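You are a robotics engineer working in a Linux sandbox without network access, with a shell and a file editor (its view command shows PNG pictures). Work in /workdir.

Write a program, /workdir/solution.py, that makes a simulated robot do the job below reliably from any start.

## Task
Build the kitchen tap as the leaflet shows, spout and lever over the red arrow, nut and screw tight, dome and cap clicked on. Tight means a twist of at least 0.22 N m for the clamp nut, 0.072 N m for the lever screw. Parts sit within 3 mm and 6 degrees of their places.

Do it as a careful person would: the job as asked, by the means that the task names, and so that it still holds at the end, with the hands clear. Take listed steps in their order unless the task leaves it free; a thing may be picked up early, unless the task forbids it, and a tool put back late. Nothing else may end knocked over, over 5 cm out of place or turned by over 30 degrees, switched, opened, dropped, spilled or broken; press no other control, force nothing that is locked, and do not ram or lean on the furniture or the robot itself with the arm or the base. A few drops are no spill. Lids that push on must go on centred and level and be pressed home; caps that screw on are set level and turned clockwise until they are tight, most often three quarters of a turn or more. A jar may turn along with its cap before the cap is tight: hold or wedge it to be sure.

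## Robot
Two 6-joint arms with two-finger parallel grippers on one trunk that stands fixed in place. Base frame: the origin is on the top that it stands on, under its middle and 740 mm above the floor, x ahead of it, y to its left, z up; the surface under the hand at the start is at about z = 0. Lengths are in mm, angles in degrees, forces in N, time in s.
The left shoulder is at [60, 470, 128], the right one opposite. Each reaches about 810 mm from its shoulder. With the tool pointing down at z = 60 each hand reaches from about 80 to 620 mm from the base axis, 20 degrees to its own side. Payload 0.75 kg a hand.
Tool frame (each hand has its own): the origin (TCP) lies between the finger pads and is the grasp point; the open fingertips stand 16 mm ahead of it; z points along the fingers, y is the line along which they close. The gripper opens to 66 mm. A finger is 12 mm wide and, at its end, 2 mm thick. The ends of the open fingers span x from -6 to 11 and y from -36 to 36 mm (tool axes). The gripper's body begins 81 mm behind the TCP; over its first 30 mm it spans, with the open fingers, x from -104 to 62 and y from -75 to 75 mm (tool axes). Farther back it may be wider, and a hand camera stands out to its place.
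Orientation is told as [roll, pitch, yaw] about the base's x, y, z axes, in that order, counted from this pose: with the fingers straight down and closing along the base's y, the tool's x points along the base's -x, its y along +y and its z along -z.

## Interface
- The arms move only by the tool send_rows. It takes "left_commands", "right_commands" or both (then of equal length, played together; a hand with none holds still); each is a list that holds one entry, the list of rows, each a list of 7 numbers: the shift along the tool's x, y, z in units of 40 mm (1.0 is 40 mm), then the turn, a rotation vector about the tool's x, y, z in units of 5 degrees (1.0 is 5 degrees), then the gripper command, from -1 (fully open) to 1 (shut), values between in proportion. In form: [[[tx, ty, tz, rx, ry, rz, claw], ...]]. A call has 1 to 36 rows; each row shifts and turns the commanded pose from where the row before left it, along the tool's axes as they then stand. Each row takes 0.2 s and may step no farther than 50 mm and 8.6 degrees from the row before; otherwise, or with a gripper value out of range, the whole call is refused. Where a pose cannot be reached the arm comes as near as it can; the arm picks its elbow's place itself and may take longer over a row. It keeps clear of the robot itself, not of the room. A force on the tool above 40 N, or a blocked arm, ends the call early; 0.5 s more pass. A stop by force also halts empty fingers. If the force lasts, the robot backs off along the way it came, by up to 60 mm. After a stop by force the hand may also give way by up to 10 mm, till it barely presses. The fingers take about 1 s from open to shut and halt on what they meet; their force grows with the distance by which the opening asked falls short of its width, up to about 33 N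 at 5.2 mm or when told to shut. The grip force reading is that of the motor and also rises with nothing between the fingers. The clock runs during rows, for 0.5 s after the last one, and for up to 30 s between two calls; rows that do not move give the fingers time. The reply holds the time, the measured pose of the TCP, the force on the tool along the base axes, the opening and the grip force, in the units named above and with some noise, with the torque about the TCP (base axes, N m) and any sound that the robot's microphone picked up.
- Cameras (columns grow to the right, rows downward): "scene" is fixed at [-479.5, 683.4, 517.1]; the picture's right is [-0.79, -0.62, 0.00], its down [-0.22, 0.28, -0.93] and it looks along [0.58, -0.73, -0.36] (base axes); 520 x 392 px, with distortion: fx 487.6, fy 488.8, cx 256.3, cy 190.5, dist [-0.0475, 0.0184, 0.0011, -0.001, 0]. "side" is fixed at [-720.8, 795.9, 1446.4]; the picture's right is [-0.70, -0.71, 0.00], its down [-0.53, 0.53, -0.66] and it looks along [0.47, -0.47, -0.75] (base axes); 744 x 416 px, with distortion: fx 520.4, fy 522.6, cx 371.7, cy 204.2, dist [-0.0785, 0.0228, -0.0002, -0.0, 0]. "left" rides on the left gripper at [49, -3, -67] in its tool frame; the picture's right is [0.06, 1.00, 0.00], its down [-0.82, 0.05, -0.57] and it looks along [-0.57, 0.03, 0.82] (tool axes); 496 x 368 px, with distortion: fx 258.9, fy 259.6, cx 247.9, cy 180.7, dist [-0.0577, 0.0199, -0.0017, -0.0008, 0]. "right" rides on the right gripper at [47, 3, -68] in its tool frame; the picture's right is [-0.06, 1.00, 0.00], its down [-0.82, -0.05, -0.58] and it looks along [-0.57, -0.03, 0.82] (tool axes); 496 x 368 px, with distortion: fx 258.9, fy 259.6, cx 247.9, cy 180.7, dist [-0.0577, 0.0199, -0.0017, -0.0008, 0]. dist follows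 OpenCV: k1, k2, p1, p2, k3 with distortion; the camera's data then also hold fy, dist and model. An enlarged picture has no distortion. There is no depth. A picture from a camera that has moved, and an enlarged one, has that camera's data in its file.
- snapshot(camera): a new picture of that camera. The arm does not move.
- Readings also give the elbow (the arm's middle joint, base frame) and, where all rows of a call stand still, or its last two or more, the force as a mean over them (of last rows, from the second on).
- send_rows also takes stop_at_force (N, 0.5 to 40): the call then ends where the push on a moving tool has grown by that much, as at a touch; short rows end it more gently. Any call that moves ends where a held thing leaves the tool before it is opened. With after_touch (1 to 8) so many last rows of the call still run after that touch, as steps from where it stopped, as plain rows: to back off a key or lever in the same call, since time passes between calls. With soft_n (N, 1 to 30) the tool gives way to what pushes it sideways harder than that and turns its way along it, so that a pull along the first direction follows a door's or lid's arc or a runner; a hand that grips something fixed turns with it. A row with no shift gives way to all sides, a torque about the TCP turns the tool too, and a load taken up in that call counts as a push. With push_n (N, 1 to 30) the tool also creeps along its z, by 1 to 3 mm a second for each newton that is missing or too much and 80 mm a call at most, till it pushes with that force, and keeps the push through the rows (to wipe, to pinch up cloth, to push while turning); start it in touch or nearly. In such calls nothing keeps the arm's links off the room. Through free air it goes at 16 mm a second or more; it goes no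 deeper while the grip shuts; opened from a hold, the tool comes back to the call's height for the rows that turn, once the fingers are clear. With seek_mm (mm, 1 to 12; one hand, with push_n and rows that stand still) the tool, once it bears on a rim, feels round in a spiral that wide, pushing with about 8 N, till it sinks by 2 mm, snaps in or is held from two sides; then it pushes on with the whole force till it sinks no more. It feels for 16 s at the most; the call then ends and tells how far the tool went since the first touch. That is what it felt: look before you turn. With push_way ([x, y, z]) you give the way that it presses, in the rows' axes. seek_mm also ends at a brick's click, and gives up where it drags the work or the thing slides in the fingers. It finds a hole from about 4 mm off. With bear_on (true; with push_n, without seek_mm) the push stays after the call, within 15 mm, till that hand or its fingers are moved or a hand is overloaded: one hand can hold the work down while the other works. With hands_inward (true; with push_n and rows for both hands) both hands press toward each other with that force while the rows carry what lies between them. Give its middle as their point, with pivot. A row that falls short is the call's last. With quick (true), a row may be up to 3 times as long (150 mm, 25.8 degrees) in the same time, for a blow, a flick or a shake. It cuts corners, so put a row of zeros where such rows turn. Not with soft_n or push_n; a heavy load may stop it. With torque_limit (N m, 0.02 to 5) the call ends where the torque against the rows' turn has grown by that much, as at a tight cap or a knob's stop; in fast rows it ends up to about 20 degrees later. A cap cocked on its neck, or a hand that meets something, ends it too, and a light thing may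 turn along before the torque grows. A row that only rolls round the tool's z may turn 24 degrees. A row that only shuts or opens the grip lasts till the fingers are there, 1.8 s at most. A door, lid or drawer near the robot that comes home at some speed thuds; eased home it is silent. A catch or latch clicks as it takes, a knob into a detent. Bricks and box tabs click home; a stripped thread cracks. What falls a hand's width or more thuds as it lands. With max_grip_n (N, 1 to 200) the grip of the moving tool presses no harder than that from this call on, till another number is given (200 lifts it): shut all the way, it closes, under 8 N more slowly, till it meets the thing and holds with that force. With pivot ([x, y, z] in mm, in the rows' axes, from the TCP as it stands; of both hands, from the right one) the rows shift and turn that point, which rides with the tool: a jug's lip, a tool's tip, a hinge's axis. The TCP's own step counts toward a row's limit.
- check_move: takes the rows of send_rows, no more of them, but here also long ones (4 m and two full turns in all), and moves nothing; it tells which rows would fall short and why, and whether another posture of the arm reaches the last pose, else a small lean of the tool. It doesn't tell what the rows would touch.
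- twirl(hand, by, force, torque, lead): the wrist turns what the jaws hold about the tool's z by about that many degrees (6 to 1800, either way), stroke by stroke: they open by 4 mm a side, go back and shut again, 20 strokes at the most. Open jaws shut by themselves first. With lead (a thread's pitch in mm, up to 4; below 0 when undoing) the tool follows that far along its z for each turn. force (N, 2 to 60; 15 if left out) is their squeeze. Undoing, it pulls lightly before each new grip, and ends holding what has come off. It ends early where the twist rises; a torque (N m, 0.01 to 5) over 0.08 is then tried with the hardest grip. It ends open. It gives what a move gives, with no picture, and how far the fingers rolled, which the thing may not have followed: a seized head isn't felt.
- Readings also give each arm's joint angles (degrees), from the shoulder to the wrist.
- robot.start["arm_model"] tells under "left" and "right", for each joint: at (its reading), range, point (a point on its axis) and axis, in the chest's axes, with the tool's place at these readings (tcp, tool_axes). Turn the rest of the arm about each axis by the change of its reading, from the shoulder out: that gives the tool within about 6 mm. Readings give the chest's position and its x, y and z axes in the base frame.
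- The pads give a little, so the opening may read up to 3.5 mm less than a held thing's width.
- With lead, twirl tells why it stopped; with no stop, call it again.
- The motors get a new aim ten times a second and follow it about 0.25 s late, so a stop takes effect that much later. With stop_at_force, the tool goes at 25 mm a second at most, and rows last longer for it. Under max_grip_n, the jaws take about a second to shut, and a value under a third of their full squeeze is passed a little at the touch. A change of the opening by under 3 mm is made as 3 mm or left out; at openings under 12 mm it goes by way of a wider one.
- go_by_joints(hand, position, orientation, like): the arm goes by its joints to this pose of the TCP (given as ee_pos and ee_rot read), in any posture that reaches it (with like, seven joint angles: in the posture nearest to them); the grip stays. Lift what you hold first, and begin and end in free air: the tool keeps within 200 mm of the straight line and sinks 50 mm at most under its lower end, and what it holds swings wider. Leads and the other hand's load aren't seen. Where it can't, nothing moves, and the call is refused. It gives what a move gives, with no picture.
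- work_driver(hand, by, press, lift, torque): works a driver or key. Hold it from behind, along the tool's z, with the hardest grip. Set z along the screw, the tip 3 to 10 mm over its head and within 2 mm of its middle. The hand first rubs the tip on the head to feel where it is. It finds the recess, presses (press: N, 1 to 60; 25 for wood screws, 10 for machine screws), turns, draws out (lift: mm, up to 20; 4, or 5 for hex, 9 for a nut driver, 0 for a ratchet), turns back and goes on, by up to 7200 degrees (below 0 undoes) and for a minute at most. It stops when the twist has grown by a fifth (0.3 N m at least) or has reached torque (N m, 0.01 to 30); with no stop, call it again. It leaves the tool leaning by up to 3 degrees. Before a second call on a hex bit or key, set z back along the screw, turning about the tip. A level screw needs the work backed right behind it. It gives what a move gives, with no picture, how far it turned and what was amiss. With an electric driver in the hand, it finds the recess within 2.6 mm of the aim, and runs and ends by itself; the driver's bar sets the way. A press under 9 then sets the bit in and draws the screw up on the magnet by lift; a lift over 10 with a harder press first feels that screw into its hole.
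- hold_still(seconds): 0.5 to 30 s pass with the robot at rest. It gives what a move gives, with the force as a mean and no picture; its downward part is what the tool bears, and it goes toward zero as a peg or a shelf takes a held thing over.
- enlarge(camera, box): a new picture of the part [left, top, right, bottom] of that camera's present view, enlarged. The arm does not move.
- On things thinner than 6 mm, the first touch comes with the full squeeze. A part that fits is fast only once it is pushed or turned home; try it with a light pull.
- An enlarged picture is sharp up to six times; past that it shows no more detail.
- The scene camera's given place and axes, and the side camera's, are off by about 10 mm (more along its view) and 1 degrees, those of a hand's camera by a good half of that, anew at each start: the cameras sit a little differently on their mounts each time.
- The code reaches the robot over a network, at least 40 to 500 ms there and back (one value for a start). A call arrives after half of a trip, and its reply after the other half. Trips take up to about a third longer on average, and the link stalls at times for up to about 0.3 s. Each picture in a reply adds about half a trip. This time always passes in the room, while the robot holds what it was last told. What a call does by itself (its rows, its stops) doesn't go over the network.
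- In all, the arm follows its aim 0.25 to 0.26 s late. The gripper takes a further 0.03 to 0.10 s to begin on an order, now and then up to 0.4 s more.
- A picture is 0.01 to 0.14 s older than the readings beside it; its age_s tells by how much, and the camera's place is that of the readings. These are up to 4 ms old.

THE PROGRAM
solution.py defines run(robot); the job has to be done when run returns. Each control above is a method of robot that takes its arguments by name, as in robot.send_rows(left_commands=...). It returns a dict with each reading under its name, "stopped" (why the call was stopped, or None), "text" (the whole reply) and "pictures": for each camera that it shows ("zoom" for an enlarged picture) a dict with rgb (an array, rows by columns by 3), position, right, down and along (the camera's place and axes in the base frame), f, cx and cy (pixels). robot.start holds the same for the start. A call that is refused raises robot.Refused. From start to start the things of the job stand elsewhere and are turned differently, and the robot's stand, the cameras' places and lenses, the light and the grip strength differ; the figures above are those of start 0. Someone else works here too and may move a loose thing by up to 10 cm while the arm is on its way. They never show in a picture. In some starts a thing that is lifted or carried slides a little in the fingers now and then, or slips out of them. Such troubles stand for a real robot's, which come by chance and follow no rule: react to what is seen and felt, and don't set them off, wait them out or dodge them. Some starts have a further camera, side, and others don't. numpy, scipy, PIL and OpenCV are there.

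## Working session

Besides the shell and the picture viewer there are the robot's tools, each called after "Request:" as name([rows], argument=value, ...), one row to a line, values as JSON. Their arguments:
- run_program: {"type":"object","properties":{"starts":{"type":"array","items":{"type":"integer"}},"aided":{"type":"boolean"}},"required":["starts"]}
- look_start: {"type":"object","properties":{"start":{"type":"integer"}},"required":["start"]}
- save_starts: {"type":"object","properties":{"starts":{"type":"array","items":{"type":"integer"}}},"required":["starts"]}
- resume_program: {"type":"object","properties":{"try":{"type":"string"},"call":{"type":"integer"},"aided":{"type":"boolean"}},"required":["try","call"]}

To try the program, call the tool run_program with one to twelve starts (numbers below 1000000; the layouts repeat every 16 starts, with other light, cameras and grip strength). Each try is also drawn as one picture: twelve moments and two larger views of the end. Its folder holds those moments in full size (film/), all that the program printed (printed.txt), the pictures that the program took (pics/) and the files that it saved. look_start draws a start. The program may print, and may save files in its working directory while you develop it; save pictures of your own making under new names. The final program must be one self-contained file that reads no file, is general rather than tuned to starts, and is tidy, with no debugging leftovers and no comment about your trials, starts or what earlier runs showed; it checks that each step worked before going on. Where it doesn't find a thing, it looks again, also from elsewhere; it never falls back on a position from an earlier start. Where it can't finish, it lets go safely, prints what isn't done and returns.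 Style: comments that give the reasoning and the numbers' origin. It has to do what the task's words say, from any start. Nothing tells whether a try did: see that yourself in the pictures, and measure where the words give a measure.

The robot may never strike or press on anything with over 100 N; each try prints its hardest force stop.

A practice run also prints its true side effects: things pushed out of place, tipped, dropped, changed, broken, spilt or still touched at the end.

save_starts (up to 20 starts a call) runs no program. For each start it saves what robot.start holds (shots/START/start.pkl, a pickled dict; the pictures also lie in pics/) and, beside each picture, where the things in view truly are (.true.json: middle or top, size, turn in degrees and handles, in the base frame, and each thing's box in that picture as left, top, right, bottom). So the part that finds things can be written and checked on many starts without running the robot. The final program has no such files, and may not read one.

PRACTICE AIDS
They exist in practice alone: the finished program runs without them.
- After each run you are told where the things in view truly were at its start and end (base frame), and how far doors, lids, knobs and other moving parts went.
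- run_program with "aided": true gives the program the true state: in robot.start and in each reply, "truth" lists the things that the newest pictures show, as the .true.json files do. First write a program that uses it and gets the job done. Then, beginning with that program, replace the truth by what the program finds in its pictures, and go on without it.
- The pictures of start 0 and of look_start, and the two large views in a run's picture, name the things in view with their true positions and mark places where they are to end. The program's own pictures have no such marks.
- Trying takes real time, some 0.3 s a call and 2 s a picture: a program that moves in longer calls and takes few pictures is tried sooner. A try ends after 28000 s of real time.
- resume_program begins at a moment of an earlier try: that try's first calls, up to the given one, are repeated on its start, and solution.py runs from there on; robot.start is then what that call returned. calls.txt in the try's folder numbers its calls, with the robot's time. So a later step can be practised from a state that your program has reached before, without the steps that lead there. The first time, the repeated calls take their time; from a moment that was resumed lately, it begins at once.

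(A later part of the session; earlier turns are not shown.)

```bash
cd /workdir && cat dev/dbg.py dev/aid.py dev/x2.py dev/jt.py dev/dims.py dev/ol.py mont.py; cat runs/011_start28/trace.txt | cut -c1-220 | head -150
```

```text
# ======== development only ========
import pickle, os, time, traceback
np.set_printoptions(precision=2, suppress=True, linewidth=220)
class D:
    f = None; clock = 0; n = 0; truth = {}; depth = 0; L = []; views = []; calls = 0; cell = None; text = ''
def log(*a):
    if D.f is None: D.f = open('trace.txt', 'w')
    print(f'{D.clock:6.1f}', ' ' * D.depth, *a, file=D.f, flush=True)
def r1(v): return np.round(np.asarray(v, float), 1)
def ps(T): return f'{r1(T[:3, 3])} h{heading(T):.1f} l{lean(T):.1f}'
class Log:
    def __init__(s, robot):
        s.r = robot; s.start = robot.start; s.Refused = robot.Refused; s.add('start', {}, robot.start)
    def add(s, name, kw, r):
        q = {k: v for k, v in r.items() if k not in ('pictures', 'text')}
        q['pictures'] = {c: {k: v for k, v in p.items() if k != 'rgb'} for c, p in r.get('pictures', {}).items()}
        D.L.append((name, kw, q)); D.clock = r.get('clock', D.clock); D.calls += 1
        for t in r.get('truth', []): D.truth[t['name']] = t
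        if name not in ('start', 'enlarge', 'snapshot'):
            ex = [l for l in r['text'].split('\n') if not l.startswith(('left_', 'right_', 'chest', 'clock', 'stops so')) and 'joints allow' not in l]
            if ex: log('>>', name, ' | '.join(ex)[:420])
    def __getattr__(s, name):
        def f(**kw):
            r = getattr(s.r, name)(**kw); s.add(name, kw, r); return r
        return f
def short(a):
    if isinstance(a, Arm): return a.side
    if isinstance(a, Part): return a.name
    if isinstance(a, Fit): return f'Fit({ps(a.pose)} s{a.share:.2f} n{a.count})'
    if isinstance(a, np.ndarray): return ps(a) if a.shape == (4, 4) else str(r1(a)) if a.size < 8 else '..'
    if isinstance(a, (float, np.floating)): return f'{a:.2f}'
    if isinstance(a, (int, bool, str, np.bool_, np.integer, type(None))): return str(a)
    if isinstance(a, tuple) and len(a) < 4: return '(' + ','.join(short(x) for x in a) + ')'
    return '.'
def trace(cls, *names, enter=True):
    for name in names:
        def make(fn, name):
            def g(self, *a, **k):
                head = f'{name}({",".join(short(x) for x in a)})'
                if enter: log(head, f'#{D.calls}'); D.depth += 1
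                try: r = fn(self, *a, **k)
                except Trouble as e: log('!!', name, e); raise
                finally: D.depth -= enter
                if not enter: log(head, '->', short(r))
                elif r is not None: log(name, '->', short(r))
                return r
            return g
        if hasattr(cls, name): setattr(cls, name, make(getattr(cls, name), name))
def draw(view, outline, T, camera=None, hidden=None, text='', im=None):
    o = Overlay(view, view.camera if camera is None else camera, outline, view.fingers() if hidden is None else hidden)
    im = view.rgb[:, :, ::-1].copy() if im is None else im
    _, at, _, _ = o.lay(T); _, found, _, cl = o.match(T, 2)
    for a, f, c in zip(at, found, cl): cv2.circle(im, tuple(np.round(a * 8).astype(int)), 7, (0, 255, 0) if c > 0 and np.linalg.norm(a - f) < 1.5 else (255, 0, 255), -1, cv2.LINE_AA, 3)
    cv2.putText(im, text, (3, 360), 0, .45, (0, 0, 255))
    return im
_picture = Arm.picture
def picture(self, *a):
    v = _picture(self, *a); v.index = len(D.views)
    D.views.append(dict(side=self.side, q=v.q, width=v.width, f=v.f, centre=v.centre, clock=D.clock, truth=dict(D.truth), part=self.part and self.part.name, held=self.held))
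    return v
Arm.picture = picture
_fit_part = fit_part
def fit_part(view, part, *a, **k):
    fit = _fit_part(view, part, *a, **k)
    log(f'fit v{view.index}', part.name, short(fit)); D.views[view.index].setdefault('fits', []).append((part.name, fit.pose, fit.share, fit.count))
    return fit
_nudge = Arm.nudge
def nudge(self, move, twist=(0, 0, 0), point=TIP, *a, **k):
    before = apply(self.tool, point); r = _nudge(self, move, twist, point, *a, **k)
    log('.', r1(move), r1(twist), 'got', r1(apply(self.tool, point) - before), 'at', r1(apply(self.tool, point)), 'F', np.round(self.force), 'M', np.round(self.moment, 2), 'w', self.width)
    return r
Arm.nudge = nudge
_settle = Arm.settle
def settle(self, T, point=TIP, *a, **k):
    n = D.calls; r = _settle(self, T, point, *a, **k); m = self.miss(T, point)
    log('settle', r, D.calls - n, r1(m[0]), r1(m[1])); return r
Arm.settle = settle
trace(Calibration, 'add_stand', 'add_fingers', enter=False)
def save():
    c = D.cell
    pickle.dump(D.L, open('log.pkl', 'wb'))
    pickle.dump(dict(views=D.views, errors={a.side: a.errors for a in c.arms}, stand=c.calibration and c.stand, clutter=c.clutter,
                     places={p.name: T for p, T in c.places.items()}), open('state.pkl', 'wb'))
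_init = Cell.__init__
def init(self, robot): D.cell = self; _init(self, robot)
Cell.__init__ = init
real_run = globals().get('run')
def run(robot):
    t = time.process_time()
    try: main(Log(robot))
    except Exception: log(traceback.format_exc()); print("CRASH", traceback.format_exc()[-100:])
    finally: log('cpu', round(time.process_time() - t)); save()
NAMES = {'base ring': (BASE_RING, (0, 0, 5)), 'tap spout': (SPOUT, (83, 0, 42.5)), 'slip ring': (SLIP_RING, (0, 0, 2.7)), 'tap cartridge': (CARTRIDGE, (-1.5, 0, 33)),
         'clamp nut': (NUT, (0, 0, 7)), 'dome cover': (DOME, (0, 0, 12.3)), 'tap lever': (LEVER, (33, 0, 9)), 'lever screw': (SCREW, (0, 0, -5)), 'lever cap': (CAP, (0, 0, 5.2))}
def true_pose(t): return shift(t['centre']) @ turn(Z * (t['yaw'] + 180)) @ turn(Y * t['tilt']) @ shift(-np.array(NAMES[t['name']][1], float))
def tr(part):
    t = [D.truth.get(n) for n, (p, _) in NAMES.items() if p is part][0]
    return t and (t['centre'], wrap(t['yaw'] + 180), t['tilt'], t['foot_top_z'])
def aided_survey(c):
    for n, (p, _) in NAMES.items():
        if n in D.truth: c.places[p] = true_pose(D.truth[n])
    d = np.array(D.truth['cross screwdriver']['centre']) * [1, 1, 0]; t = D.truth['leaflet']; s = c.stand[:3, 3]
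    leaf = grid(np.arange(-210, 211, 8), 0, np.arange(0, 266, 8)); leaf[:, 1] = -97 + leaf[:, 2] * 0.5
    c.clutter = np.vstack([apply(shift(np.array(t['centre']) * [1, 1, 0]) @ turn(Z * t['yaw']), leaf), Prism(20, 0, 212, '').skin() + d, Prism(box(-22, 22, 45), 0, 70, '').skin() + d,
        Prism(box(-22, 22, 45), 0, 25, '').skin() + d + [0, 45, 0], Prism(box(-20, 20, 20), 0, 52, '').skin() + s + [65, 350, 0], Prism(box(-14, 14, 28), 0, 10, '').skin() + s + [-60, 260, 0]])
def peek(c, point=None, r=70):
    """the fixed scene camera, enlarged on the tap"""
    p = c.robot.start['pictures']['scene']; d = (apply(c.stand, Z * 130) if point is None else point) - p['position']; z = d @ p['along']
    u = np.array([p['cx'] + p['f'] * (d @ p['right']) / z, p['cy'] + p['f'] * (d @ p['down']) / z]); h = max(r * p['f'] / z, 33) * np.array([1.33, 1]); S = np.array(p['rgb'].shape[1::-1])
    u = np.clip(u, h, S - h); c.robot.enlarge(camera='scene', box=[int(v) for v in (*(u - h), *(u + h))]); D.views.append(dict(side='scene', clock=D.clock)); log('peek', len(D.views) - 1)
def quick_scan():
    def scan(self, arm, spots):
        for spot in spots:
            self.travel(arm, next(self.clear_viewpoints(arm, np.r_[spot, 0], (365, 400), (24, 16)))); self.overviews.append(arm.picture((0, 0), (1, 1)))
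    Cell.scan = scan
trace(Handling, 'take', 'bring', 'set_down', 'let_go')
trace(Arm, 'sink')
_grip = Arm.grip
def grip(self, *a, **k): _grip(self, *a, **k); log('grip', a, 'w', self.width, 'F', r1(self.force), 'tip', r1(apply(self.tool, TIP)))
Arm.grip = grip
_ch = Handling.check_hold
def check_hold(self, arm):
    h = arm.held; r = _ch(self, arm); log('hold change', r1(to_six(inv(h) @ arm.held)), 'held', r1(to_six(arm.held @ turn(Z * -heading(DOWN @ arm.held)) @ DOWN)), 'w', arm.width, 'true', tr(arm.part)); return r
Handling.check_hold = check_hold
quick_scan()
def main(robot):
    c = Handling(robot); c.fitted = []; c.get_bearings(); aided_survey(c); arm = c.fitter = c.arms[0]
    c.calibrate(arm, (170, 200), (0, 12, 24), 5)
    log(ps(c.stand), [a.errors for a in c.arms])
    for part in PARTS[:7]:
        log('=====', part.name, tr(part))
        home = c.stand @ shift(Z * part.seat); top = 124 if CARTRIDGE not in c.fitted else 158; rise = top + 22 - part.seat
        for k in range(2):
            grips = [g for g in c.grips(arm, part, c.places[part], (0,) if part is not SPOUT else (0, 10, -10))[:8] if c.ways_to(arm, part, inv(g), home, (0, rise), part.period)]
            if grips: break
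            c.bring(part)
        c.take(arm, part, grips[0])
        goal = c.ways_to(arm, part, arm.held, home, (0, rise - 8), part.period)[0]
        c.travel(arm, arm.solve(shift(Z * rise) @ goal @ inv(arm.held), 0)); c.check_hold(arm); pt = arm.held[:3, 3]
        arm.settle(shift(Z * (part.entry + 3 - part.seat)) @ goal @ inv(arm.held), pt, upright=1.5); peek(c)
        z = arm.sink(pt, part.entry - 5, 8, 2)
        z = arm.sink(pt, part.seat - 6, 25 if part in (SPOUT, DOME, LEVER, CARTRIDGE) else 10, 5); peek(c)
        try: c.check_hold(arm)
        except Trouble: pass
        if part is NUT:
            for k in range(2):
                r = robot.twirl(hand='left', by=720, force=20, torque=0.3, lead=1.5); arm.read(r); log('twirled', ps(arm.tool), arm.width); peek(c); log(tr(part))
            arm.aim = arm.q + arm.sag
        c.let_go(arm, 55)
        if part is NUT: arm.resync()
        c.fitted.append(part)
        c.travel(arm, next(c.clear_viewpoints(arm, home[:3, 3], (200 if part is not SPOUT else 280,), (-25,))))
        v = arm.look(apply(home, part.corners), 15); f = fit_part(v, part, [goal], 12, [3, 3, 10, 1, 1, 10], part.detail); log('RESULT', part.name, ps(inv(c.stand) @ f.pose), tr(part), arm.heard)
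from ol import *
def joints(run,side='left'):
    L=pickle.load(open(run+'/log.pkl','rb')); rb=Dummy(); rb.start=L[0][2]; a=Arm(rb,side); C=a.chain.forward(a.q); out=[]
    for n,kw,r in L:
        if 'clock' not in r: continue
        a.read(r)
        if side+'_commands' in kw:
            for row in kw[side+'_commands'][0]: C=C@pose(rot(np.array(row[3:6])*5),np.array(row[:3])*40)
            out.append((r['clock'],a.chain.inverse(C),a.q.copy(),C,a.chain.forward(a.q),a.force,a.moment))
            if r['stopped']: C=a.chain.forward(a.q)
    return a,out
def torque(a,q,F,M):
    ls=a.chain.links(q); p=a.chain.forward(q)[:3,3]
    return np.array([(l[:3,:3]@ax)@(M+np.cross(p-apply(l,pt),F)/1000) for l,ax,pt in zip(ls,a.chain.axes,a.chain.points)])
if __name__=='__main__':
    a,o=joints(sys.argv[1]); t0,t1=map(float,sys.argv[2:4])
    f=lambda v,n=2:' '.join(f'{x:5.{n}f}' for x in v)
    for p,c in zip(o,o[1:]):
        if t0<=c[0]<=t1:
            d=c[4][:3,3]-a.chain.shoulder; R=rot(Z*swing(Z,X,d))
            print(f'{c[0]:5.0f} lead',f(c[1]-c[2]),'| dq',f(c[2]-p[2]),'| err',f(R.T@(c[4]-c[3])[:3,3],1),'| tq',f(-torque(a,c[2],c[5],c[6])))
"""fit part dimensions"""
from ol import *
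from scipy.optimize import least_squares
def truth_pose(t,centre):
    return pose(rot(Z*t['yaw']),t['centre'])@shift(-np.array(centre,float))
def fitdims(make,p0,sp,items,reaches=(8,5,3,2,2),verbose=True):
    """items: list of (views, T, spread)"""
    p0=np.array(p0,float); n=len(p0)
    x0=np.r_[p0,np.zeros(6*len(items))]; x=x0.copy(); S=np.r_[np.broadcast_to(sp,n),np.concatenate([i[2] for i in items])]
    for reach in reaches:
        part=make(*x[:n]); M=[]
        for k,(vs,T,_) in enumerate(items):
            Tk=T@from_six(x[n+6*k:n+6*k+6])
            for v in vs:
                cam=getattr(v,'cam',None); cam=v.camera if cam is None else cam
                o=Overlay(v,cam,part.outline,v.fingers()); pts,found,nr,cl=o.match(Tk,reach); eye=apply(inv(Tk),cam[:3,3])
                allp=np.concatenate([p.outline(eye).points for p in part.pieces if p.edges]); idx=cKDTree(allp).query(pts)[1]
                M.append((k,v,inv(cam),eye,allp,idx,found,nr,cl))
        def res(x):
            part=make(*x[:n]); o=[]
            for k,v,C,eye,allp,idx,found,nr,cl in M:
                a=np.concatenate([p.outline(eye).points for p in part.pieces if p.edges])
                pts=a[idx] if len(a)==len(allp) else a[cKDTree(a).query(allp[idx])[1]]
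                o.append(cl*((v.pixels(apply(C@items[k][1]@from_six(x[n+6*k:n+6*k+6]),pts))-found)*nr).sum(1))
            return np.concatenate(o+[(x-x0)/S])
        r=least_squares(res,x,loss='cauchy',f_scale=.3*reach,max_nfev=8,diff_step=None); x=r.x
    part=make(*x[:n]); ims=[]; Ts=[]
    for k,(vs,T,_) in enumerate(items):
        Tk=T@from_six(x[n+6*k:n+6*k+6]); Ts.append(Tk)
        ims+=[draw(v,part.outline,Tk,getattr(v,'cam',None)) for v in vs]
    if verbose: print(part.name,x[:n],'dpose',x[n:],'med',np.median(abs(r.fun)).round(2))
    return x[:n],Ts,ims
"""offline helpers on top of lib"""
import sys,os,glob,pickle
sys.path.insert(0,'/workdir/dev')
import lib
from lib import *
from mont import mont
np.set_printoptions(precision=2,suppress=True,linewidth=200)
class Dummy: pass
def loadlog(run):
    L=pickle.load(open(run+'/log.pkl','rb'))
    files=sorted([f for f in glob.glob(run+'/pics/*.png') if not os.path.basename(f).startswith('000')],key=lambda f:int(os.path.basename(f).split('_')[0]))
    for c,p in L[0][2]['pictures'].items(): p['rgb']=cv2.imread(f'{run}/pics/000_{c}.png')[:,:,::-1]
    k=0
    for n,kw,r in L[1:]:
        for c,p in r.get('pictures',{}).items(): p['file']=files[k]; k+=1
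    return L
def load(run,arms=None):
    L=loadlog(run); rb=Dummy(); rb.start=L[0][2]
    arms=arms or {s:Arm(rb,s) for s in('left','right')}; vs=[]
    for n,kw,r in L:
        if 'clock' in r:
            for a in arms.values(): a.read(r)
        if n=='enlarge' and kw['camera'] in arms:
            p=r['pictures']['zoom']; p['rgb']=cv2.imread(p['file'])[:,:,::-1]; v=View(arms[kw['camera']],p); v.file=p['file']; v.truth={t['name']:t for t in r.get('truth',[])}; vs.append(v)
    return L,arms,vs
def draw(view,outline,T,camera=None,hidden=None,text='',im=None):
    o=Overlay(view,view.camera if camera is None else camera,outline,view.fingers() if hidden is None else hidden)
    im=view.rgb[:,:,::-1].copy() if im is None else im
    _,at,_,_=o.lay(T); _,found,_,cl=o.match(T,1.5)
    for a,f,c in zip(at,found,cl): cv2.circle(im,tuple(np.round(a*8).astype(int)),7,(0,255,0) if c>0 and np.linalg.norm(a-f)<1 else (255,0,255),-1,cv2.LINE_AA,3)
    cv2.putText(im,text,(3,14),0,.45,(0,0,255))
    return im
import sys,cv2,numpy as np
def mont(files,out,cols=4,scale=1.0,rot=False,label=True):
    ims=[]
    for f in files:
        im=cv2.imread(f) if isinstance(f,str) else f
        if rot: im=im[::-1,::-1].copy()
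        if scale!=1: im=cv2.resize(im,None,fx=scale,fy=scale,interpolation=cv2.INTER_AREA if scale<1 else cv2.INTER_CUBIC)
        if label and isinstance(f,str): cv2.putText(im,f.split('/')[-1][:-4],(3,14),0,0.45,(0,0,255),1)
        ims.append(im)
    h=max(i.shape[0] for i in ims); w=max(i.shape[1] for i in ims)
    cols=min(cols,len(ims))
    rows=(len(ims)+cols-1)//cols
< truncated 38 characters >nt8)
    for k,i in enumerate(ims): o[k//cols*h:k//cols*h+i.shape[0],k%cols*w:k%cols*w+i.shape[1]]=i
    cv2.imwrite(out,o)
if __name__=='__main__':
    a=sys.argv[1:]
    mont(a[3:],a[0],int(a[1]),abs(float(a[2])),float(a[2])<0)
  28.6  add_stand(.,30) -> True
  28.6  add_fingers(.,36) -> True
  28.6  add_fingers(.,8) -> True
  33.6  add_stand(.,70) -> True
  37.5  add_stand(.,70) -> True
  41.9  add_stand(.,70) -> True
  45.1  add_stand(.,20) -> True
  48.8  add_stand(.,20) -> True
  52.4  add_stand(.,20) -> True
  52.4  add_fingers(.,36) -> True
  52.4  add_fingers(.,8) -> True
  66.6  add_stand(.,70) -> True
  69.6  add_stand(.,70) -> True
  74.0  add_stand(.,70) -> True
  77.3  add_stand(.,20) -> True
  81.8  add_stand(.,20) -> True
  86.6  add_stand(.,20) -> True
  90.0  add_stand(.,70) -> True
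  94.9  add_stand(.,70) -> True
  99.7  add_stand(.,70) -> True
 104.1  add_stand(.,20) -> True
 107.7  add_stand(.,20) -> True
 107.7  [278.9   8.2   0. ] h89.7 l0.0 [array([  0.34,   0.  ,  -0.03,   0.04,  -0.74,   0.93,   0.14,  -0.04,  -0.04,   0.35,  -0.22,   0.29,  -0.66,   0.18,  -0.52,  -8.6 ,   2.33, -11.16]), array([ 0.21,  0.22,  0.05,
 107.7  ===== base ring ([155.0, 192.0, 5.0], -180.0, 0, [0.0, 10.0])
 107.7  take(left,base ring,[ 3.7  0.  18.3] h180.0 l180.0) #56
 111.7   fit v27 base ring Fit([154.6 191.5  -0.5] h179.4 l0.1 s0.95 n144)
 114.2   . [ -1.1  -1.9 -31.1] [-0.1  0.3  0.3] got [ -0.2  -3.7 -23.3] at [156.3 190.9  35.9] F [ 1. -1.  4.] M [ 0.18  0.03 -0.01] w 66.0
 115.6   . [ -1.    0.3 -16.5] [ 1.   0.5 -0.1] got [ -1.    0.3 -17.1] at [155.2 191.2  18.8] F [ 0. -1.  3.] M [0.16 0.01 0.02] w 66.0
 116.6   . [-0.3  0.2 -4. ] [ 0.  0. -0.] got [-0.1  0.1 -3.5] at [155.1 191.3  15.3] F [-0. -0.  3.] M [0.13 0.1  0.05] w 66.0
 116.6   settle True 3 [-0.5  0.2 -1.8] [ 0.4  0.  -0.2]
 117.8   . [ -0.3   0.1 -10. ] [ 0.  0. -0.] got [ -0.5   1.2 -10.5] at [154.7 192.5   4.8] F [ 0. -1.  3.] M [0.16 0.07 0.  ] w 66.0
 118.8   . [-0.  -0.6 -2.1] [ 0.  0. -0.] got [ 0.2 -0.3 -2.2] at [154.9 192.2   2.6] F [1. 0. 3.] M [0.15 0.06 0.  ] w 66.0
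 118.8   settle True 2 [-0.2 -0.8 -0.6] [ 0.2  0.  -0.3]
 120.4   grip (0,) w 52.8 F [-0.5  1.8  3.9] tip [154.7 192.6   1.8]
 122.5   . [ 0.  0. 45.] [0. 0. 0.] got [-1.8  4.  33.2] at [152.8 196.6  35. ] F [ 1. -1. -4.] M [-0.12 -0.07 -0.04] w 52.8
 122.5   fit v28 base ring Fit([152.4 196.6  33. ] h-179.9 l1.9 s0.95 n131)
 122.5   hold change [ 0.2  0.1  0.   0.2 -0.8  1.1] held [ 0.   0.  -0.   3.3 -0.  17.8] w 52.8 true ([153.0, 198.0, 38.0], -179.0, 2, [32.0, 45.0])
 130.0  fit v29 base ring Fit([277.2   9.2 154.1] h-60.8 l1.0 s0.95 n131)
 130.0  hold change [-0.3 -0.2  0.   0.3  0.5 -0. ] held [ 0.3 -0.2  0.   2.9  0.5 17.8] w 52.8 true ([278.0, 11.0, 160.0], -60.0, 1, [154.0, 166.0])
 132.2  . [  1.   -0.6 -19.5] [0.6 0.3 0.3] got [  1.9  -0.5 -14.8] at [279.1   8.7 139.3] F [ 0. -1.  1.] M [0.17 0.07 0.  ] w 52.8
 133.3  . [-0.1 -0.3 -9.2] [ 0.  0. -0.] got [  0.2  -0.1 -10.2] at [279.3   8.6 129.1] F [ 0. -1.  2.] M [ 0.15  0.09 -0.05] w 52.8
 134.4  . [-0.2 -0.3 -1.6] [ 0.  0. -0.] got [-0.1  0.2 -1.7] at [279.2   8.9 127.4] F [ 0. -1.  3.] M [ 0.18  0.09 -0.05] w 52.8
 135.4  . [-0.2 -0.4 -0.3] [ 0.  0. -0.] got [-0.2  0.  -1.4] at [279.    8.9 126. ] F [-1.  2.  0.] M [0.1  0.05 0.02] w 52.8
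 136.5  . [-0.  -0.4  0.7] [ 0.  0. -0.] got [ 0.2  0.1 -1.3] at [279.1   9.  124.7] F [-2.  6. -1.] M [0.02 0.04 0.01] w 52.8
 137.6  . [-0.1 -0.5  1.7] [ 0.  0. -0.] got [ 0.6 -1.3  1.1] at [279.7   7.6 125.8] F [-5.  8. -3.] M [-0.19 -0.04 -0.01] w 52.8
 138.6  . [-0.5  0.3  0.9] [ 0.  0. -0.] got [-0.1  0.2  0. ] at [279.6   7.9 125.8] F [-2.  7. -3.] M [-0.11 -0.05 -0.04] w 52.8
 139.7  . [-0.4  0.2  0.9] [ 0.  0. -0.] got [-0.4  0.4 -0.1] at [279.2   8.3 125.7] F [-4.  8. -3.] M [-0.15 -0.05 -0.05] w 52.8
 139.7  settle True 8 [-0.3 -0.1  1.3] [ 0.  -0.  -0.2]
 139.7  peek 30
 139.7  sink([ 2.9  0.5 17.8],119,8,2) #77
 141.2   . [-0. -0. -2.] [0. 0. 0.] got [0. 0. 0.] at [279.2   8.3 125.7] F [-1.  2. -0.] M [ 0.04  0.02 -0.02] w 52.8
 142.1   . [-0. -0. -2.] [0. 0. 0.] got [ 0.2 -0.4 -0.3] at [279.4   7.9 125.4] F [ 1. -2.  2.] M [ 0.19  0.07 -0.03] w 52.8
 143.1   . [-0. -0. -2.] [0. 0. 0.] got [ 0.1 -0.1 -2.2] at [279.5   7.8 123.2] F [ 1. -2.  2.] M [ 0.14  0.11 -0.01] w 52.8
 144.2   . [-0. -0. -2.] [0. 0. 0.] got [ 0.2  0.1 -4.2] at [279.7   7.9 119. ] F [ 2. -4.  3.] M [ 0.15  0.04 -0.03] w 52.8
 145.2   . [-0.  -0.  -0.5] [0. 0. 0.] got [-0.2  0.4 -0.7] at [279.5   8.3 118.3] F [ 2. -4.  2.] M [0.15 0.12 0.02] w 52.8
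 145.2  sink -> 118.31
 145.2  sink([ 2.9  0.5 17.8],44,10,5) #82
 146.4   . [-0. -0. -5.] [0. 0. 0.] got [ 0.   0.  -4.8] at [279.5   8.3 113.5] F [ 1. -3.  2.] M [0.13 0.09 0.  ] w 52.8
 147.7   . [-0. -0. -5.] [0. 0. 0.] got [ 0.1 -0.3 -4.1] at [279.7   8.  109.4] F [ 1. -3.  2.] M [ 0.12  0.08 -0.04] w 52.8
 148.9   . [-0. -0. -5.] [0. 0. 0.] got [ 0.3 -0.6 -4.4] at [280.    7.4 105. ] F [ 1. -3.  2.] M [0.17 0.1  0.04] w 52.8
 150.1   . [-0. -0. -5.] [0. 0. 0.] got [-0.3 -0.  -4. ] at [279.7   7.4 101. ] F [ 1. -2.  2.] M [0.14 0.08 0.03] w 52.8
 151.1   . [-0. -0. -2.] [0. 0. 0.] got [ 0.1  0.2 -1.8] at [279.8   7.6  99.2] F [ 0. -2.  2.] M [ 0.17  0.08 -0.01] w 52.8
 152.1   . [-0. -0. -2.] [0. 0. 0.] got [ 0.1 -0.1 -0.8] at [279.9   7.5  98.4] F [ 0. -2.  2.] M [ 0.17  0.08 -0.02] w 52.8
 153.3   . [-0. -0. -2.] [0. 0. 0.] got [ 0.1 -0.2 -1.7] at [280.    7.3  96.7] F [ 0. -1.  3.] M [0.17 0.1  0.02] w 52.8
 154.3   . [-0. -0. -2.] [0. 0. 0.] got [-0.2 -0.  -1. ] at [279.8   7.2  95.7] F [ 1. -1.  2.] M [ 0.19  0.07 -0.03] w 52.8
 155.3   . [-0. -0. -2.] [0. 0. 0.] got [-0.1  0.1 -2. ] at [279.7   7.3  93.7] F [-0. -0.  2.] M [0.13 0.12 0.  ] w 52.8
 156.3   . [-0. -0. -2.] [0. 0. 0.] got [ 0.   0.1 -1.9] at [279.7   7.4  91.8] F [ 0. -1.  3.] M [ 0.16  0.11 -0.01] w 52.8
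 157.4   . [-0. -0. -2.] [0. 0. 0.] got [ 0.1 -0.3 -2. ] at [279.9   7.2  89.8] F [-0. -1.  4.] M [0.15 0.09 0.  ] w 52.8
 158.4   . [-0. -0. -2.] [0. 0. 0.] got [-0.1  0.2 -2.1] at [279.8   7.4  87.7] F [-0.  0.  1.] M [0.15 0.12 0.01] w 52.8
 159.3   . [-0. -0. -2.] [0. 0. 0.] got [ 0.1 -0.1 -1.1] at [279.9   7.3  86.6] F [0. 0. 3.] M [0.19 0.06 0.  ] w 52.8
 160.4   . [-0. -0. -2.] [0. 0. 0.] got [ 0.   0.1 -2.2] at [279.9   7.4  84.4] F [0. 0. 3.] M [ 0.2   0.04 -0.03] w 52.8
 161.4   . [-0. -0. -2.] [0. 0. 0.] got [-0.2  0.1 -2.9] at [279.7   7.5  81.5] F [-1. -0.  2.] M [0.17 0.08 0.  ] w 52.8
 162.5   . [-0. -0. -2.] [0. 0. 0.] got [ 0.3 -0.2 -3. ] at [279.9   7.3  78.5] F [-0.  0.  2.] M [0.16 0.09 0.  ] w 52.8
 163.6   . [-0. -0. -2.] [0. 0. 0.] got [-0.2  0.1 -2.5] at [279.8   7.4  76. ] F [0. 0. 2.] M [ 0.22  0.08 -0.01] w 52.8
 164.5   . [-0. -0. -2.] [0. 0. 0.] got [ 0.1 -0.  -3. ] at [279.9   7.4  73. ] F [ 2. -2.  2.] M [ 0.18  0.1  -0.03] w 52.8
 165.6   . [-0. -0. -2.] [0. 0. 0.] got [ 0.3 -0.1 -0.9] at [280.2   7.3  72.1] F [-0.  0.  1.] M [ 0.14  0.09 -0.01] w 52.8
 166.5   . [-0. -0. -2.] [0. 0. 0.] got [-0.6  0.8 -2.4] at [279.6   8.1  69.7] F [ 1. -2.  1.] M [ 0.13  0.1  -0.02] w 52.8
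 167.5   . [-0. -0. -2.] [0. 0. 0.] got [ 0.3 -0.6 -0.3] at [279.9   7.6  69.4] F [ 2. -0.  2.] M [ 0.14  0.09 -0.02] w 52.8
 168.5   . [-0. -0. -2.] [0. 0. 0.] got [-0.2 -0.2 -1. ] at [279.7   7.4  68.4] F [-1.  0.  2.] M [0.2  0.08 0.04] w 52.8
 169.5   . [-0. -0. -2.] [0. 0. 0.] got [ 0.2  0.  -2.2] at [279.9   7.4  66.2] F [-1.  1.  4.] M [0.2  0.11 0.03] w 52.8
 170.5   . [-0. -0. -2.] [0. 0. 0.] got [ 0.  -0.1 -1.8] at [279.9   7.3  64.4] F [-0.  1.  3.] M [0.24 0.1  0.01] w 52.8
 171.5   . [-0. -0. -2.] [0. 0. 0.] got [ 0.2  0.3 -2.9] at [280.1   7.6  61.5] F [0. 1. 3.] M [ 0.24  0.09 -0.04] w 52.8
 172.5   . [-0. -0. -2.] [0. 0. 0.] got [-0.3 -0.4 -2. ] at [279.8   7.2  59.5] F [-1. -1.  2.] M [ 0.19  0.13 -0.01] w 52.8
 173.5   . [-0. -0. -2.] [0. 0. 0.] got [-0.2  0.2 -1.7] at [279.6   7.4  57.8] F [0. 0. 3.] M [0.21 0.11 0.03] w 52.8
 174.5   . [-0. -0. -2.] [0. 0. 0.] got [ 0.4  0.2 -2.5] at [280.    7.6  55.3] F [0. 0. 3.] M [0.21 0.1  0.01] w 52.8
 175.5   . [-0. -0. -2.] [0. 0. 0.] got [-0.3 -0.1 -2.1] at [279.7   7.6  53.2] F [-0. -0.  3.] M [0.21 0.08 0.03] w 52.8
 176.5   . [-0. -0. -2.] [0. 0. 0.] got [ 0.2 -0.  -2.1] at [279.9   7.5  51.1] F [0. 0. 3.] M [0.23 0.11 0.02] w 52.8
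 177.5   . [-0. -0. -2.] [0. 0. 0.] got [-0.  -0.3 -1.8] at [279.9   7.2  49.3] F [-1.  3.  3.] M [ 0.27  0.1  -0.02] w 52.8
 178.5   . [-0. -0. -2.] [0. 0. 0.] got [ 0.  -0.  -0.3] at [279.9   7.2  49. ] F [-1.  2.  8.] M [0.42 0.25 0.  ] w 52.8
 179.6   . [-0. -0. -2.] [0. 0. 0.] got [-0.1  0.3 -0.1] at [279.8   7.5  48.9] F [-0.  0. 15.] M [ 0.5   0.07 -0.02] w 52.8
 179.6  sink -> 48.86
 179.6  peek 31
 179.6  fit v32 base ring Fit([279.    7.3  48.6] h-60.2 l0.7 s0.40 n55)
 179.6  let_go(left,55) #117
 183.0   grip (66.0,) w 66.0 F [ 1.  -2.2  1.4] tip [279.5   8.1  50.8]
 184.8   . [ 0.  0. 55.] [0. 0. 0.] got [-0.7  1.6 27.3] at [278.8   9.7  78.1] F [ 0.  1. -3.] M [-0.16 -0.09  0.02] w 66.0
 187.7  fit v33 base ring Fit([279.2   8.5  49.7] h-62.2 l0.2 s0.56 n85)
 187.7  RESULT base ring [ 0.3 -0.3 49.7] h-151.8 l0.2 ([280.0, 9.0, 55.0], -60.0, 0, [50.0, 60.0]) 
 187.7  ===== spout ([340.0, 263.0, 43.0], 90.0, 0, [0.0, 86.0])
 187.7  take(left,spout,[ 0.   3.7 55.8] h-90.0 l180.0) #121
 192.0   fit v34 spout Fit([340.2 178.   -1.5] h90.8 l0.2 s0.80 n111)
 194.6   . [  1.4  -1.1 -34.8] [0.2 0.3 0.3] got [  3.5  -1.8 -30.3] at [341.3 178.2  69.7] F [2. 0. 2.] M [ 0.12  0.11 -0.06] w 66.0
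 196.0   . [ -0.7  -0.  -14.4] [0.2 0.3 0.3] got [ -0.6   0.8 -15.4] at [340.7 179.   54.3] F [1. 0. 2.] M [0.1  0.13 0.  ] w 66.0
 197.1   . [-0.3 -0.5 -2.8] [-0.  0.  0.] got [-0.5  0.4 -2.8] at [340.2 179.4  51.5] F [ 0. -0.  3.] M [0.1  0.13 0.  ] w 66.0
 197.1   settle True 3 [-0.  -1.2 -0.9] [-0.1  0.2 -0.1]
 198.2   . [-0.  -0.7 -9.7] [-0.  0. -0.] got [ 0.7 -0.7 -9.2] at [340.9 178.7  42.2] F [1. 0. 3.] M [0.14 0.1  0.  ] w 66.0
 199.5   . [-0.4 -0.3 -2.8] [-0.  0. -0.] got [-0.3  0.6 -2. ] at [340.6 179.2  40.3] F [-2.  1.  6.] M [0.2  0.07 0.06] w 66.0
 200.5   . [-0.3 -0.7 -1.3] [ 0.  0. -0.] got [-0.  -0.1 -0.1] at [340.6 179.2  40.2] F [1. 1. 7.] M [0.25 0.14 0.05] w 66.0
 201.6   . [-0.3 -0.6 -1.2] [-0.  0. -0.] got [ 0.  -0.4 -0.1] at [340.6 178.7  40.1] F [-0.  0.  9.] M [0.39 0.13 0.08] w 66.0
 202.7   . [-0.3 -0.4 -1.1] [ 0.  0. -0.] got [ 0.1 -0.6 -0.2] at [340.8 178.1  39.9] F [ 1.  1. 10.] M [0.42 0.14 0.09] w 66.0
 203.7   . [-0.4  0.  -1. ] [ 0.  0. -0.] got [ 0.  -0.4 -0.2] at [340.8 177.7  39.7] F [ 1. -1. 13.] M [0.56 0.17 0.08] w 66.0
 204.7   . [-0.4  0.3 -0.8] [ 0.1  0.3 -0. ] got [-0.1 -0.  -0.1] at [340.7 177.7  39.6] F [-1.  2. 13.] M [ 0.34 -0.19 -0.09] w 66.0
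 205.7   . [-0.3  0.3 -0.8] [0.2 0.3 0.2] got [0. 0. 0.] at [340.7 177.7  39.6] F [ 1. -0. 13.] M [ 0.53 -0.06 -0.02] w 66.0
 205.7   settle False 8 [-0.5  0.5 -1. ] [0.2 0.4 0.3]
 207.6   grip (0,) w 49.9 F [-1.7  3.3  8.2] tip [338.5 178.6  35.5]
 209.4   . [ 0.  0. 45.] [0. 0. 0.] got [-4.7  4.4 22.5] at [333.8 183.1  58. ] F [ 0. -0. -6.] M [-0.34 -0.11 -0.04] w 49.9
 209.4   fit v35 spout Fit([332.  184.3  20.5] h91.0 l4.2 s0.86 n84)
 209.4   hold change [ 0.3  0.5 -0.1 -0.9 -0.9  3.5] held [-0.2 -0.7  0.   3.8  0.3 53.3] w 49.9 true ([335.0, 267.0, 69.0], 90.0, 3, [21.0, 117.0])
 214.2  fit v36 spout Fit([281.4   9.4 149.6] h89.6 l1.8 s0.85 n82)
 214.2  hold change [-1.6 -0.4 -0.4 -0.1 -1.5 -0.5] held [ 0.2  0.8  0.   5.4  0.4 53.8] w 49.9 true ([282.0, 94.0, 195.0], 89.0, 2, [151.0, 239.0])
 216.3  . [ -1.5  -0.8 -15. ] [-0.2  1.2  0.1] got [ -2.9  -3.4 -16.1] at [278.5   6.  133.5] F [-0. -2. -0.] M [-0.07  0.07 -0.03] w 49.9
 217.3  . [ 0.3  1.3 -3.8] [-0.1  0.7  0.3] got [-0.1  1.9 -3.2] at [278.4   7.9 130.3] F [ 1. -2. -0.] M [-0.06  0.05  0.01] w 49.9
 218.3  . [ 0.3  0.1 -2.5] [-0.  0.  0.] got [ 0.1  1.1 -5.9] at [278.5   9.1 124.4] F [ 2. -4.  1.] M [-0.12  0.02 -0.01] w 49.9
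 219.4  . [ 0.3 -0.5  2. ] [-0.4 -0.1 -0.1] got [ 1.1 -0.4 -2. ] at [279.6   8.7 122.4] F [ 2. -6. -0.] M [-0.09  0.04  0.02] w 49.9
 220.4  . [-0.4 -0.3  3.5] [-0. -0. -0.] got [-0.4  0.9  1.2] at [279.2   9.6 123.6] F [-2.  5. -6.] M [-0.39 -0.11  0.02] w 49.9
 221.5  . [-0.2 -0.8  2.6] [-0.4 -0.2 -0.1] got [0.  0.2 2.2] at [279.2   9.8 125.8] F [-2.  6. -7.] M [-0.39 -0.08  0.03] w 49.9
 222.5  . [-0.2 -0.9  0.9] [-0.4 -0.3 -0.1] got [ 0.2 -0.4  0.2] at [279.4   9.4 126. ] F [ 2. -4. -1.] M [-0.09  0.07  0.01] w 49.9
 223.5  . [-0.3 -0.7  0.8] [-0.3 -0.2 -0.1] got [ 0.8 -1.  -1.8] at [280.2   8.4 124.2] F [ 3. -8.  0.] M [-0.14  0.1   0.04] w 49.9
 224.6  . [-0.8 -0.1  2.1] [-0. -0.  0.] got [-0.5 -0.1 -0.2] at [279.7   8.3 124. ] F [ 1. -1. -5.] M [-0.4  -0.05  0.03] w 49.9
 225.6  . [-0.5 -0.   2.2] [-0. -0.  0.] got [-0.8  1.   0.1] at [278.9   9.2 124.1] F [-1.  2. -5.] M [-0.45 -0.01  0.  ] w 49.9
 226.6  . [ 0.  -0.6  2.2] [-0.4 -0.1  0.1] got [-0.7  0.4 -0.2] at [278.2   9.6 123.9] F [ 0. -1. -4.] M [-0.36 -0.1  -0.01] w 49.9
 227.8  . [ 0.4 -0.9  2.3] [-0.4 -0.3  0.1] got [ 0.4 -1.1  2.2] at [278.6   8.5 126.1] F [ 4. -6. -2.] M [-0.18  0.03 -0.05] w 49.9
 227.8  settle True 12 [ 0.3 -0.4  0.9] [-0.4 -0.3  0.1]
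 227.8  peek 37
 227.8  sink([ 5.4  0.4 53.8],119,8,2) #152
 229.2   . [-0. -0. -2.] [0. 0. 0.] got [ 0.3 -0.5 -2. ] at [278.9   8.1 124.1] F [  5. -11.   1.] M [-0.1   0.09 -0.02] w 49.9
 230.2   . [-0. -0. -2.] [0. 0. 0.] got [-0.3  0.4 -2.7] at [278.6   8.5 121.4] F [  6. -11.   0.] M [-0.08  0.1   0.01] w 49.9
 231.2   . [-0. -0. -2.] [0. 0. 0.] got [ 0.1  0.1 -1.4] at [278.7   8.6 120. ] F [  6. -11.   0.] M [-0.15  0.07 -0.01] w 49.9
 232.4   . [-0.  -0.  -1.5] [0. 0. 0.] got [ 0.3  0.  -0.3] at [279.    8.6 119.7] F [ 2. -3. -3.] M [-0.42 -0.05 -0.04] w 49.9
 233.4   . [-0.  -0.  -1.2] [0. 0. 0.] got [0.1 0.1 0. ] at [279.1   8.7 119.7] F [  5. -12.   2.] M [-0.2   0.05  0.  ] w 49.9
 234.5   . [-0.  -0.  -1.2] [0. 0. 0.] got [-0.  -0.1 -0.1] at [279.1   8.6 119.6] F [  6. -10.   2.] M [-0.21  0.06 -0.03] w 49.9
 235.5   . [-0.  -0.  -1.1] [0. 0. 0.] got [ 0.1  0.1 -1.1] at [279.2   8.7 118.5] F [  5. -10.   1.] M [-0.19  0.1  -0.03] w 49.9
 235.5  sink -> 118.53
 235.5  sink([ 5.4  0.4 53.8],54,25,5) #159
 236.7   . [-0. -0. -5.] [0. 0. 0.] got [-0.1 -0.1 -6.2] at [279.1   8.6 112.3] F [  6. -12.   1.] M [-0.21  0.08 -0.01] w 49.9
 238.0   . [-0. -0. -5.] [0. 0. 0.] got [ 0.3  0.1 -5. ] at [279.4   8.8 107.3] F [  7. -15.   0.] M [-0.29  0.07 -0.02] w 49.9
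 239.2   . [-0. -0. -5.] [0. 0. 0.] got [-0.1 -0.1 -2.6] at [279.3   8.7 104.7] F [  5. -12.   0.] M [-0.25  0.02 -0.02] w 49.9
 240.3   . [-0. -0. -2.] [0. 0. 0.] got [-0.1  0.  -2.1] at [279.2   8.7 102.6] F [  6. -13.   1.] M [-0.23  0.08 -0.03] w 49.9
 241.3   . [-0. -0. -2.] [0. 0. 0.] got [ 0.1 -0.2 -3.7] at [279.3   8.5  98.9] F [  7. -15.   1.] M [-0.23  0.03 -0.03] w 49.9
 242.5   . [-0. -0. -5.] [0. 0. 0.] got [ 0.1 -0.3 -3. ] at [279.4   8.3  96. ] F [  8. -16.   1.] M [-0.28 -0.01 -0.02] w 49.9
```

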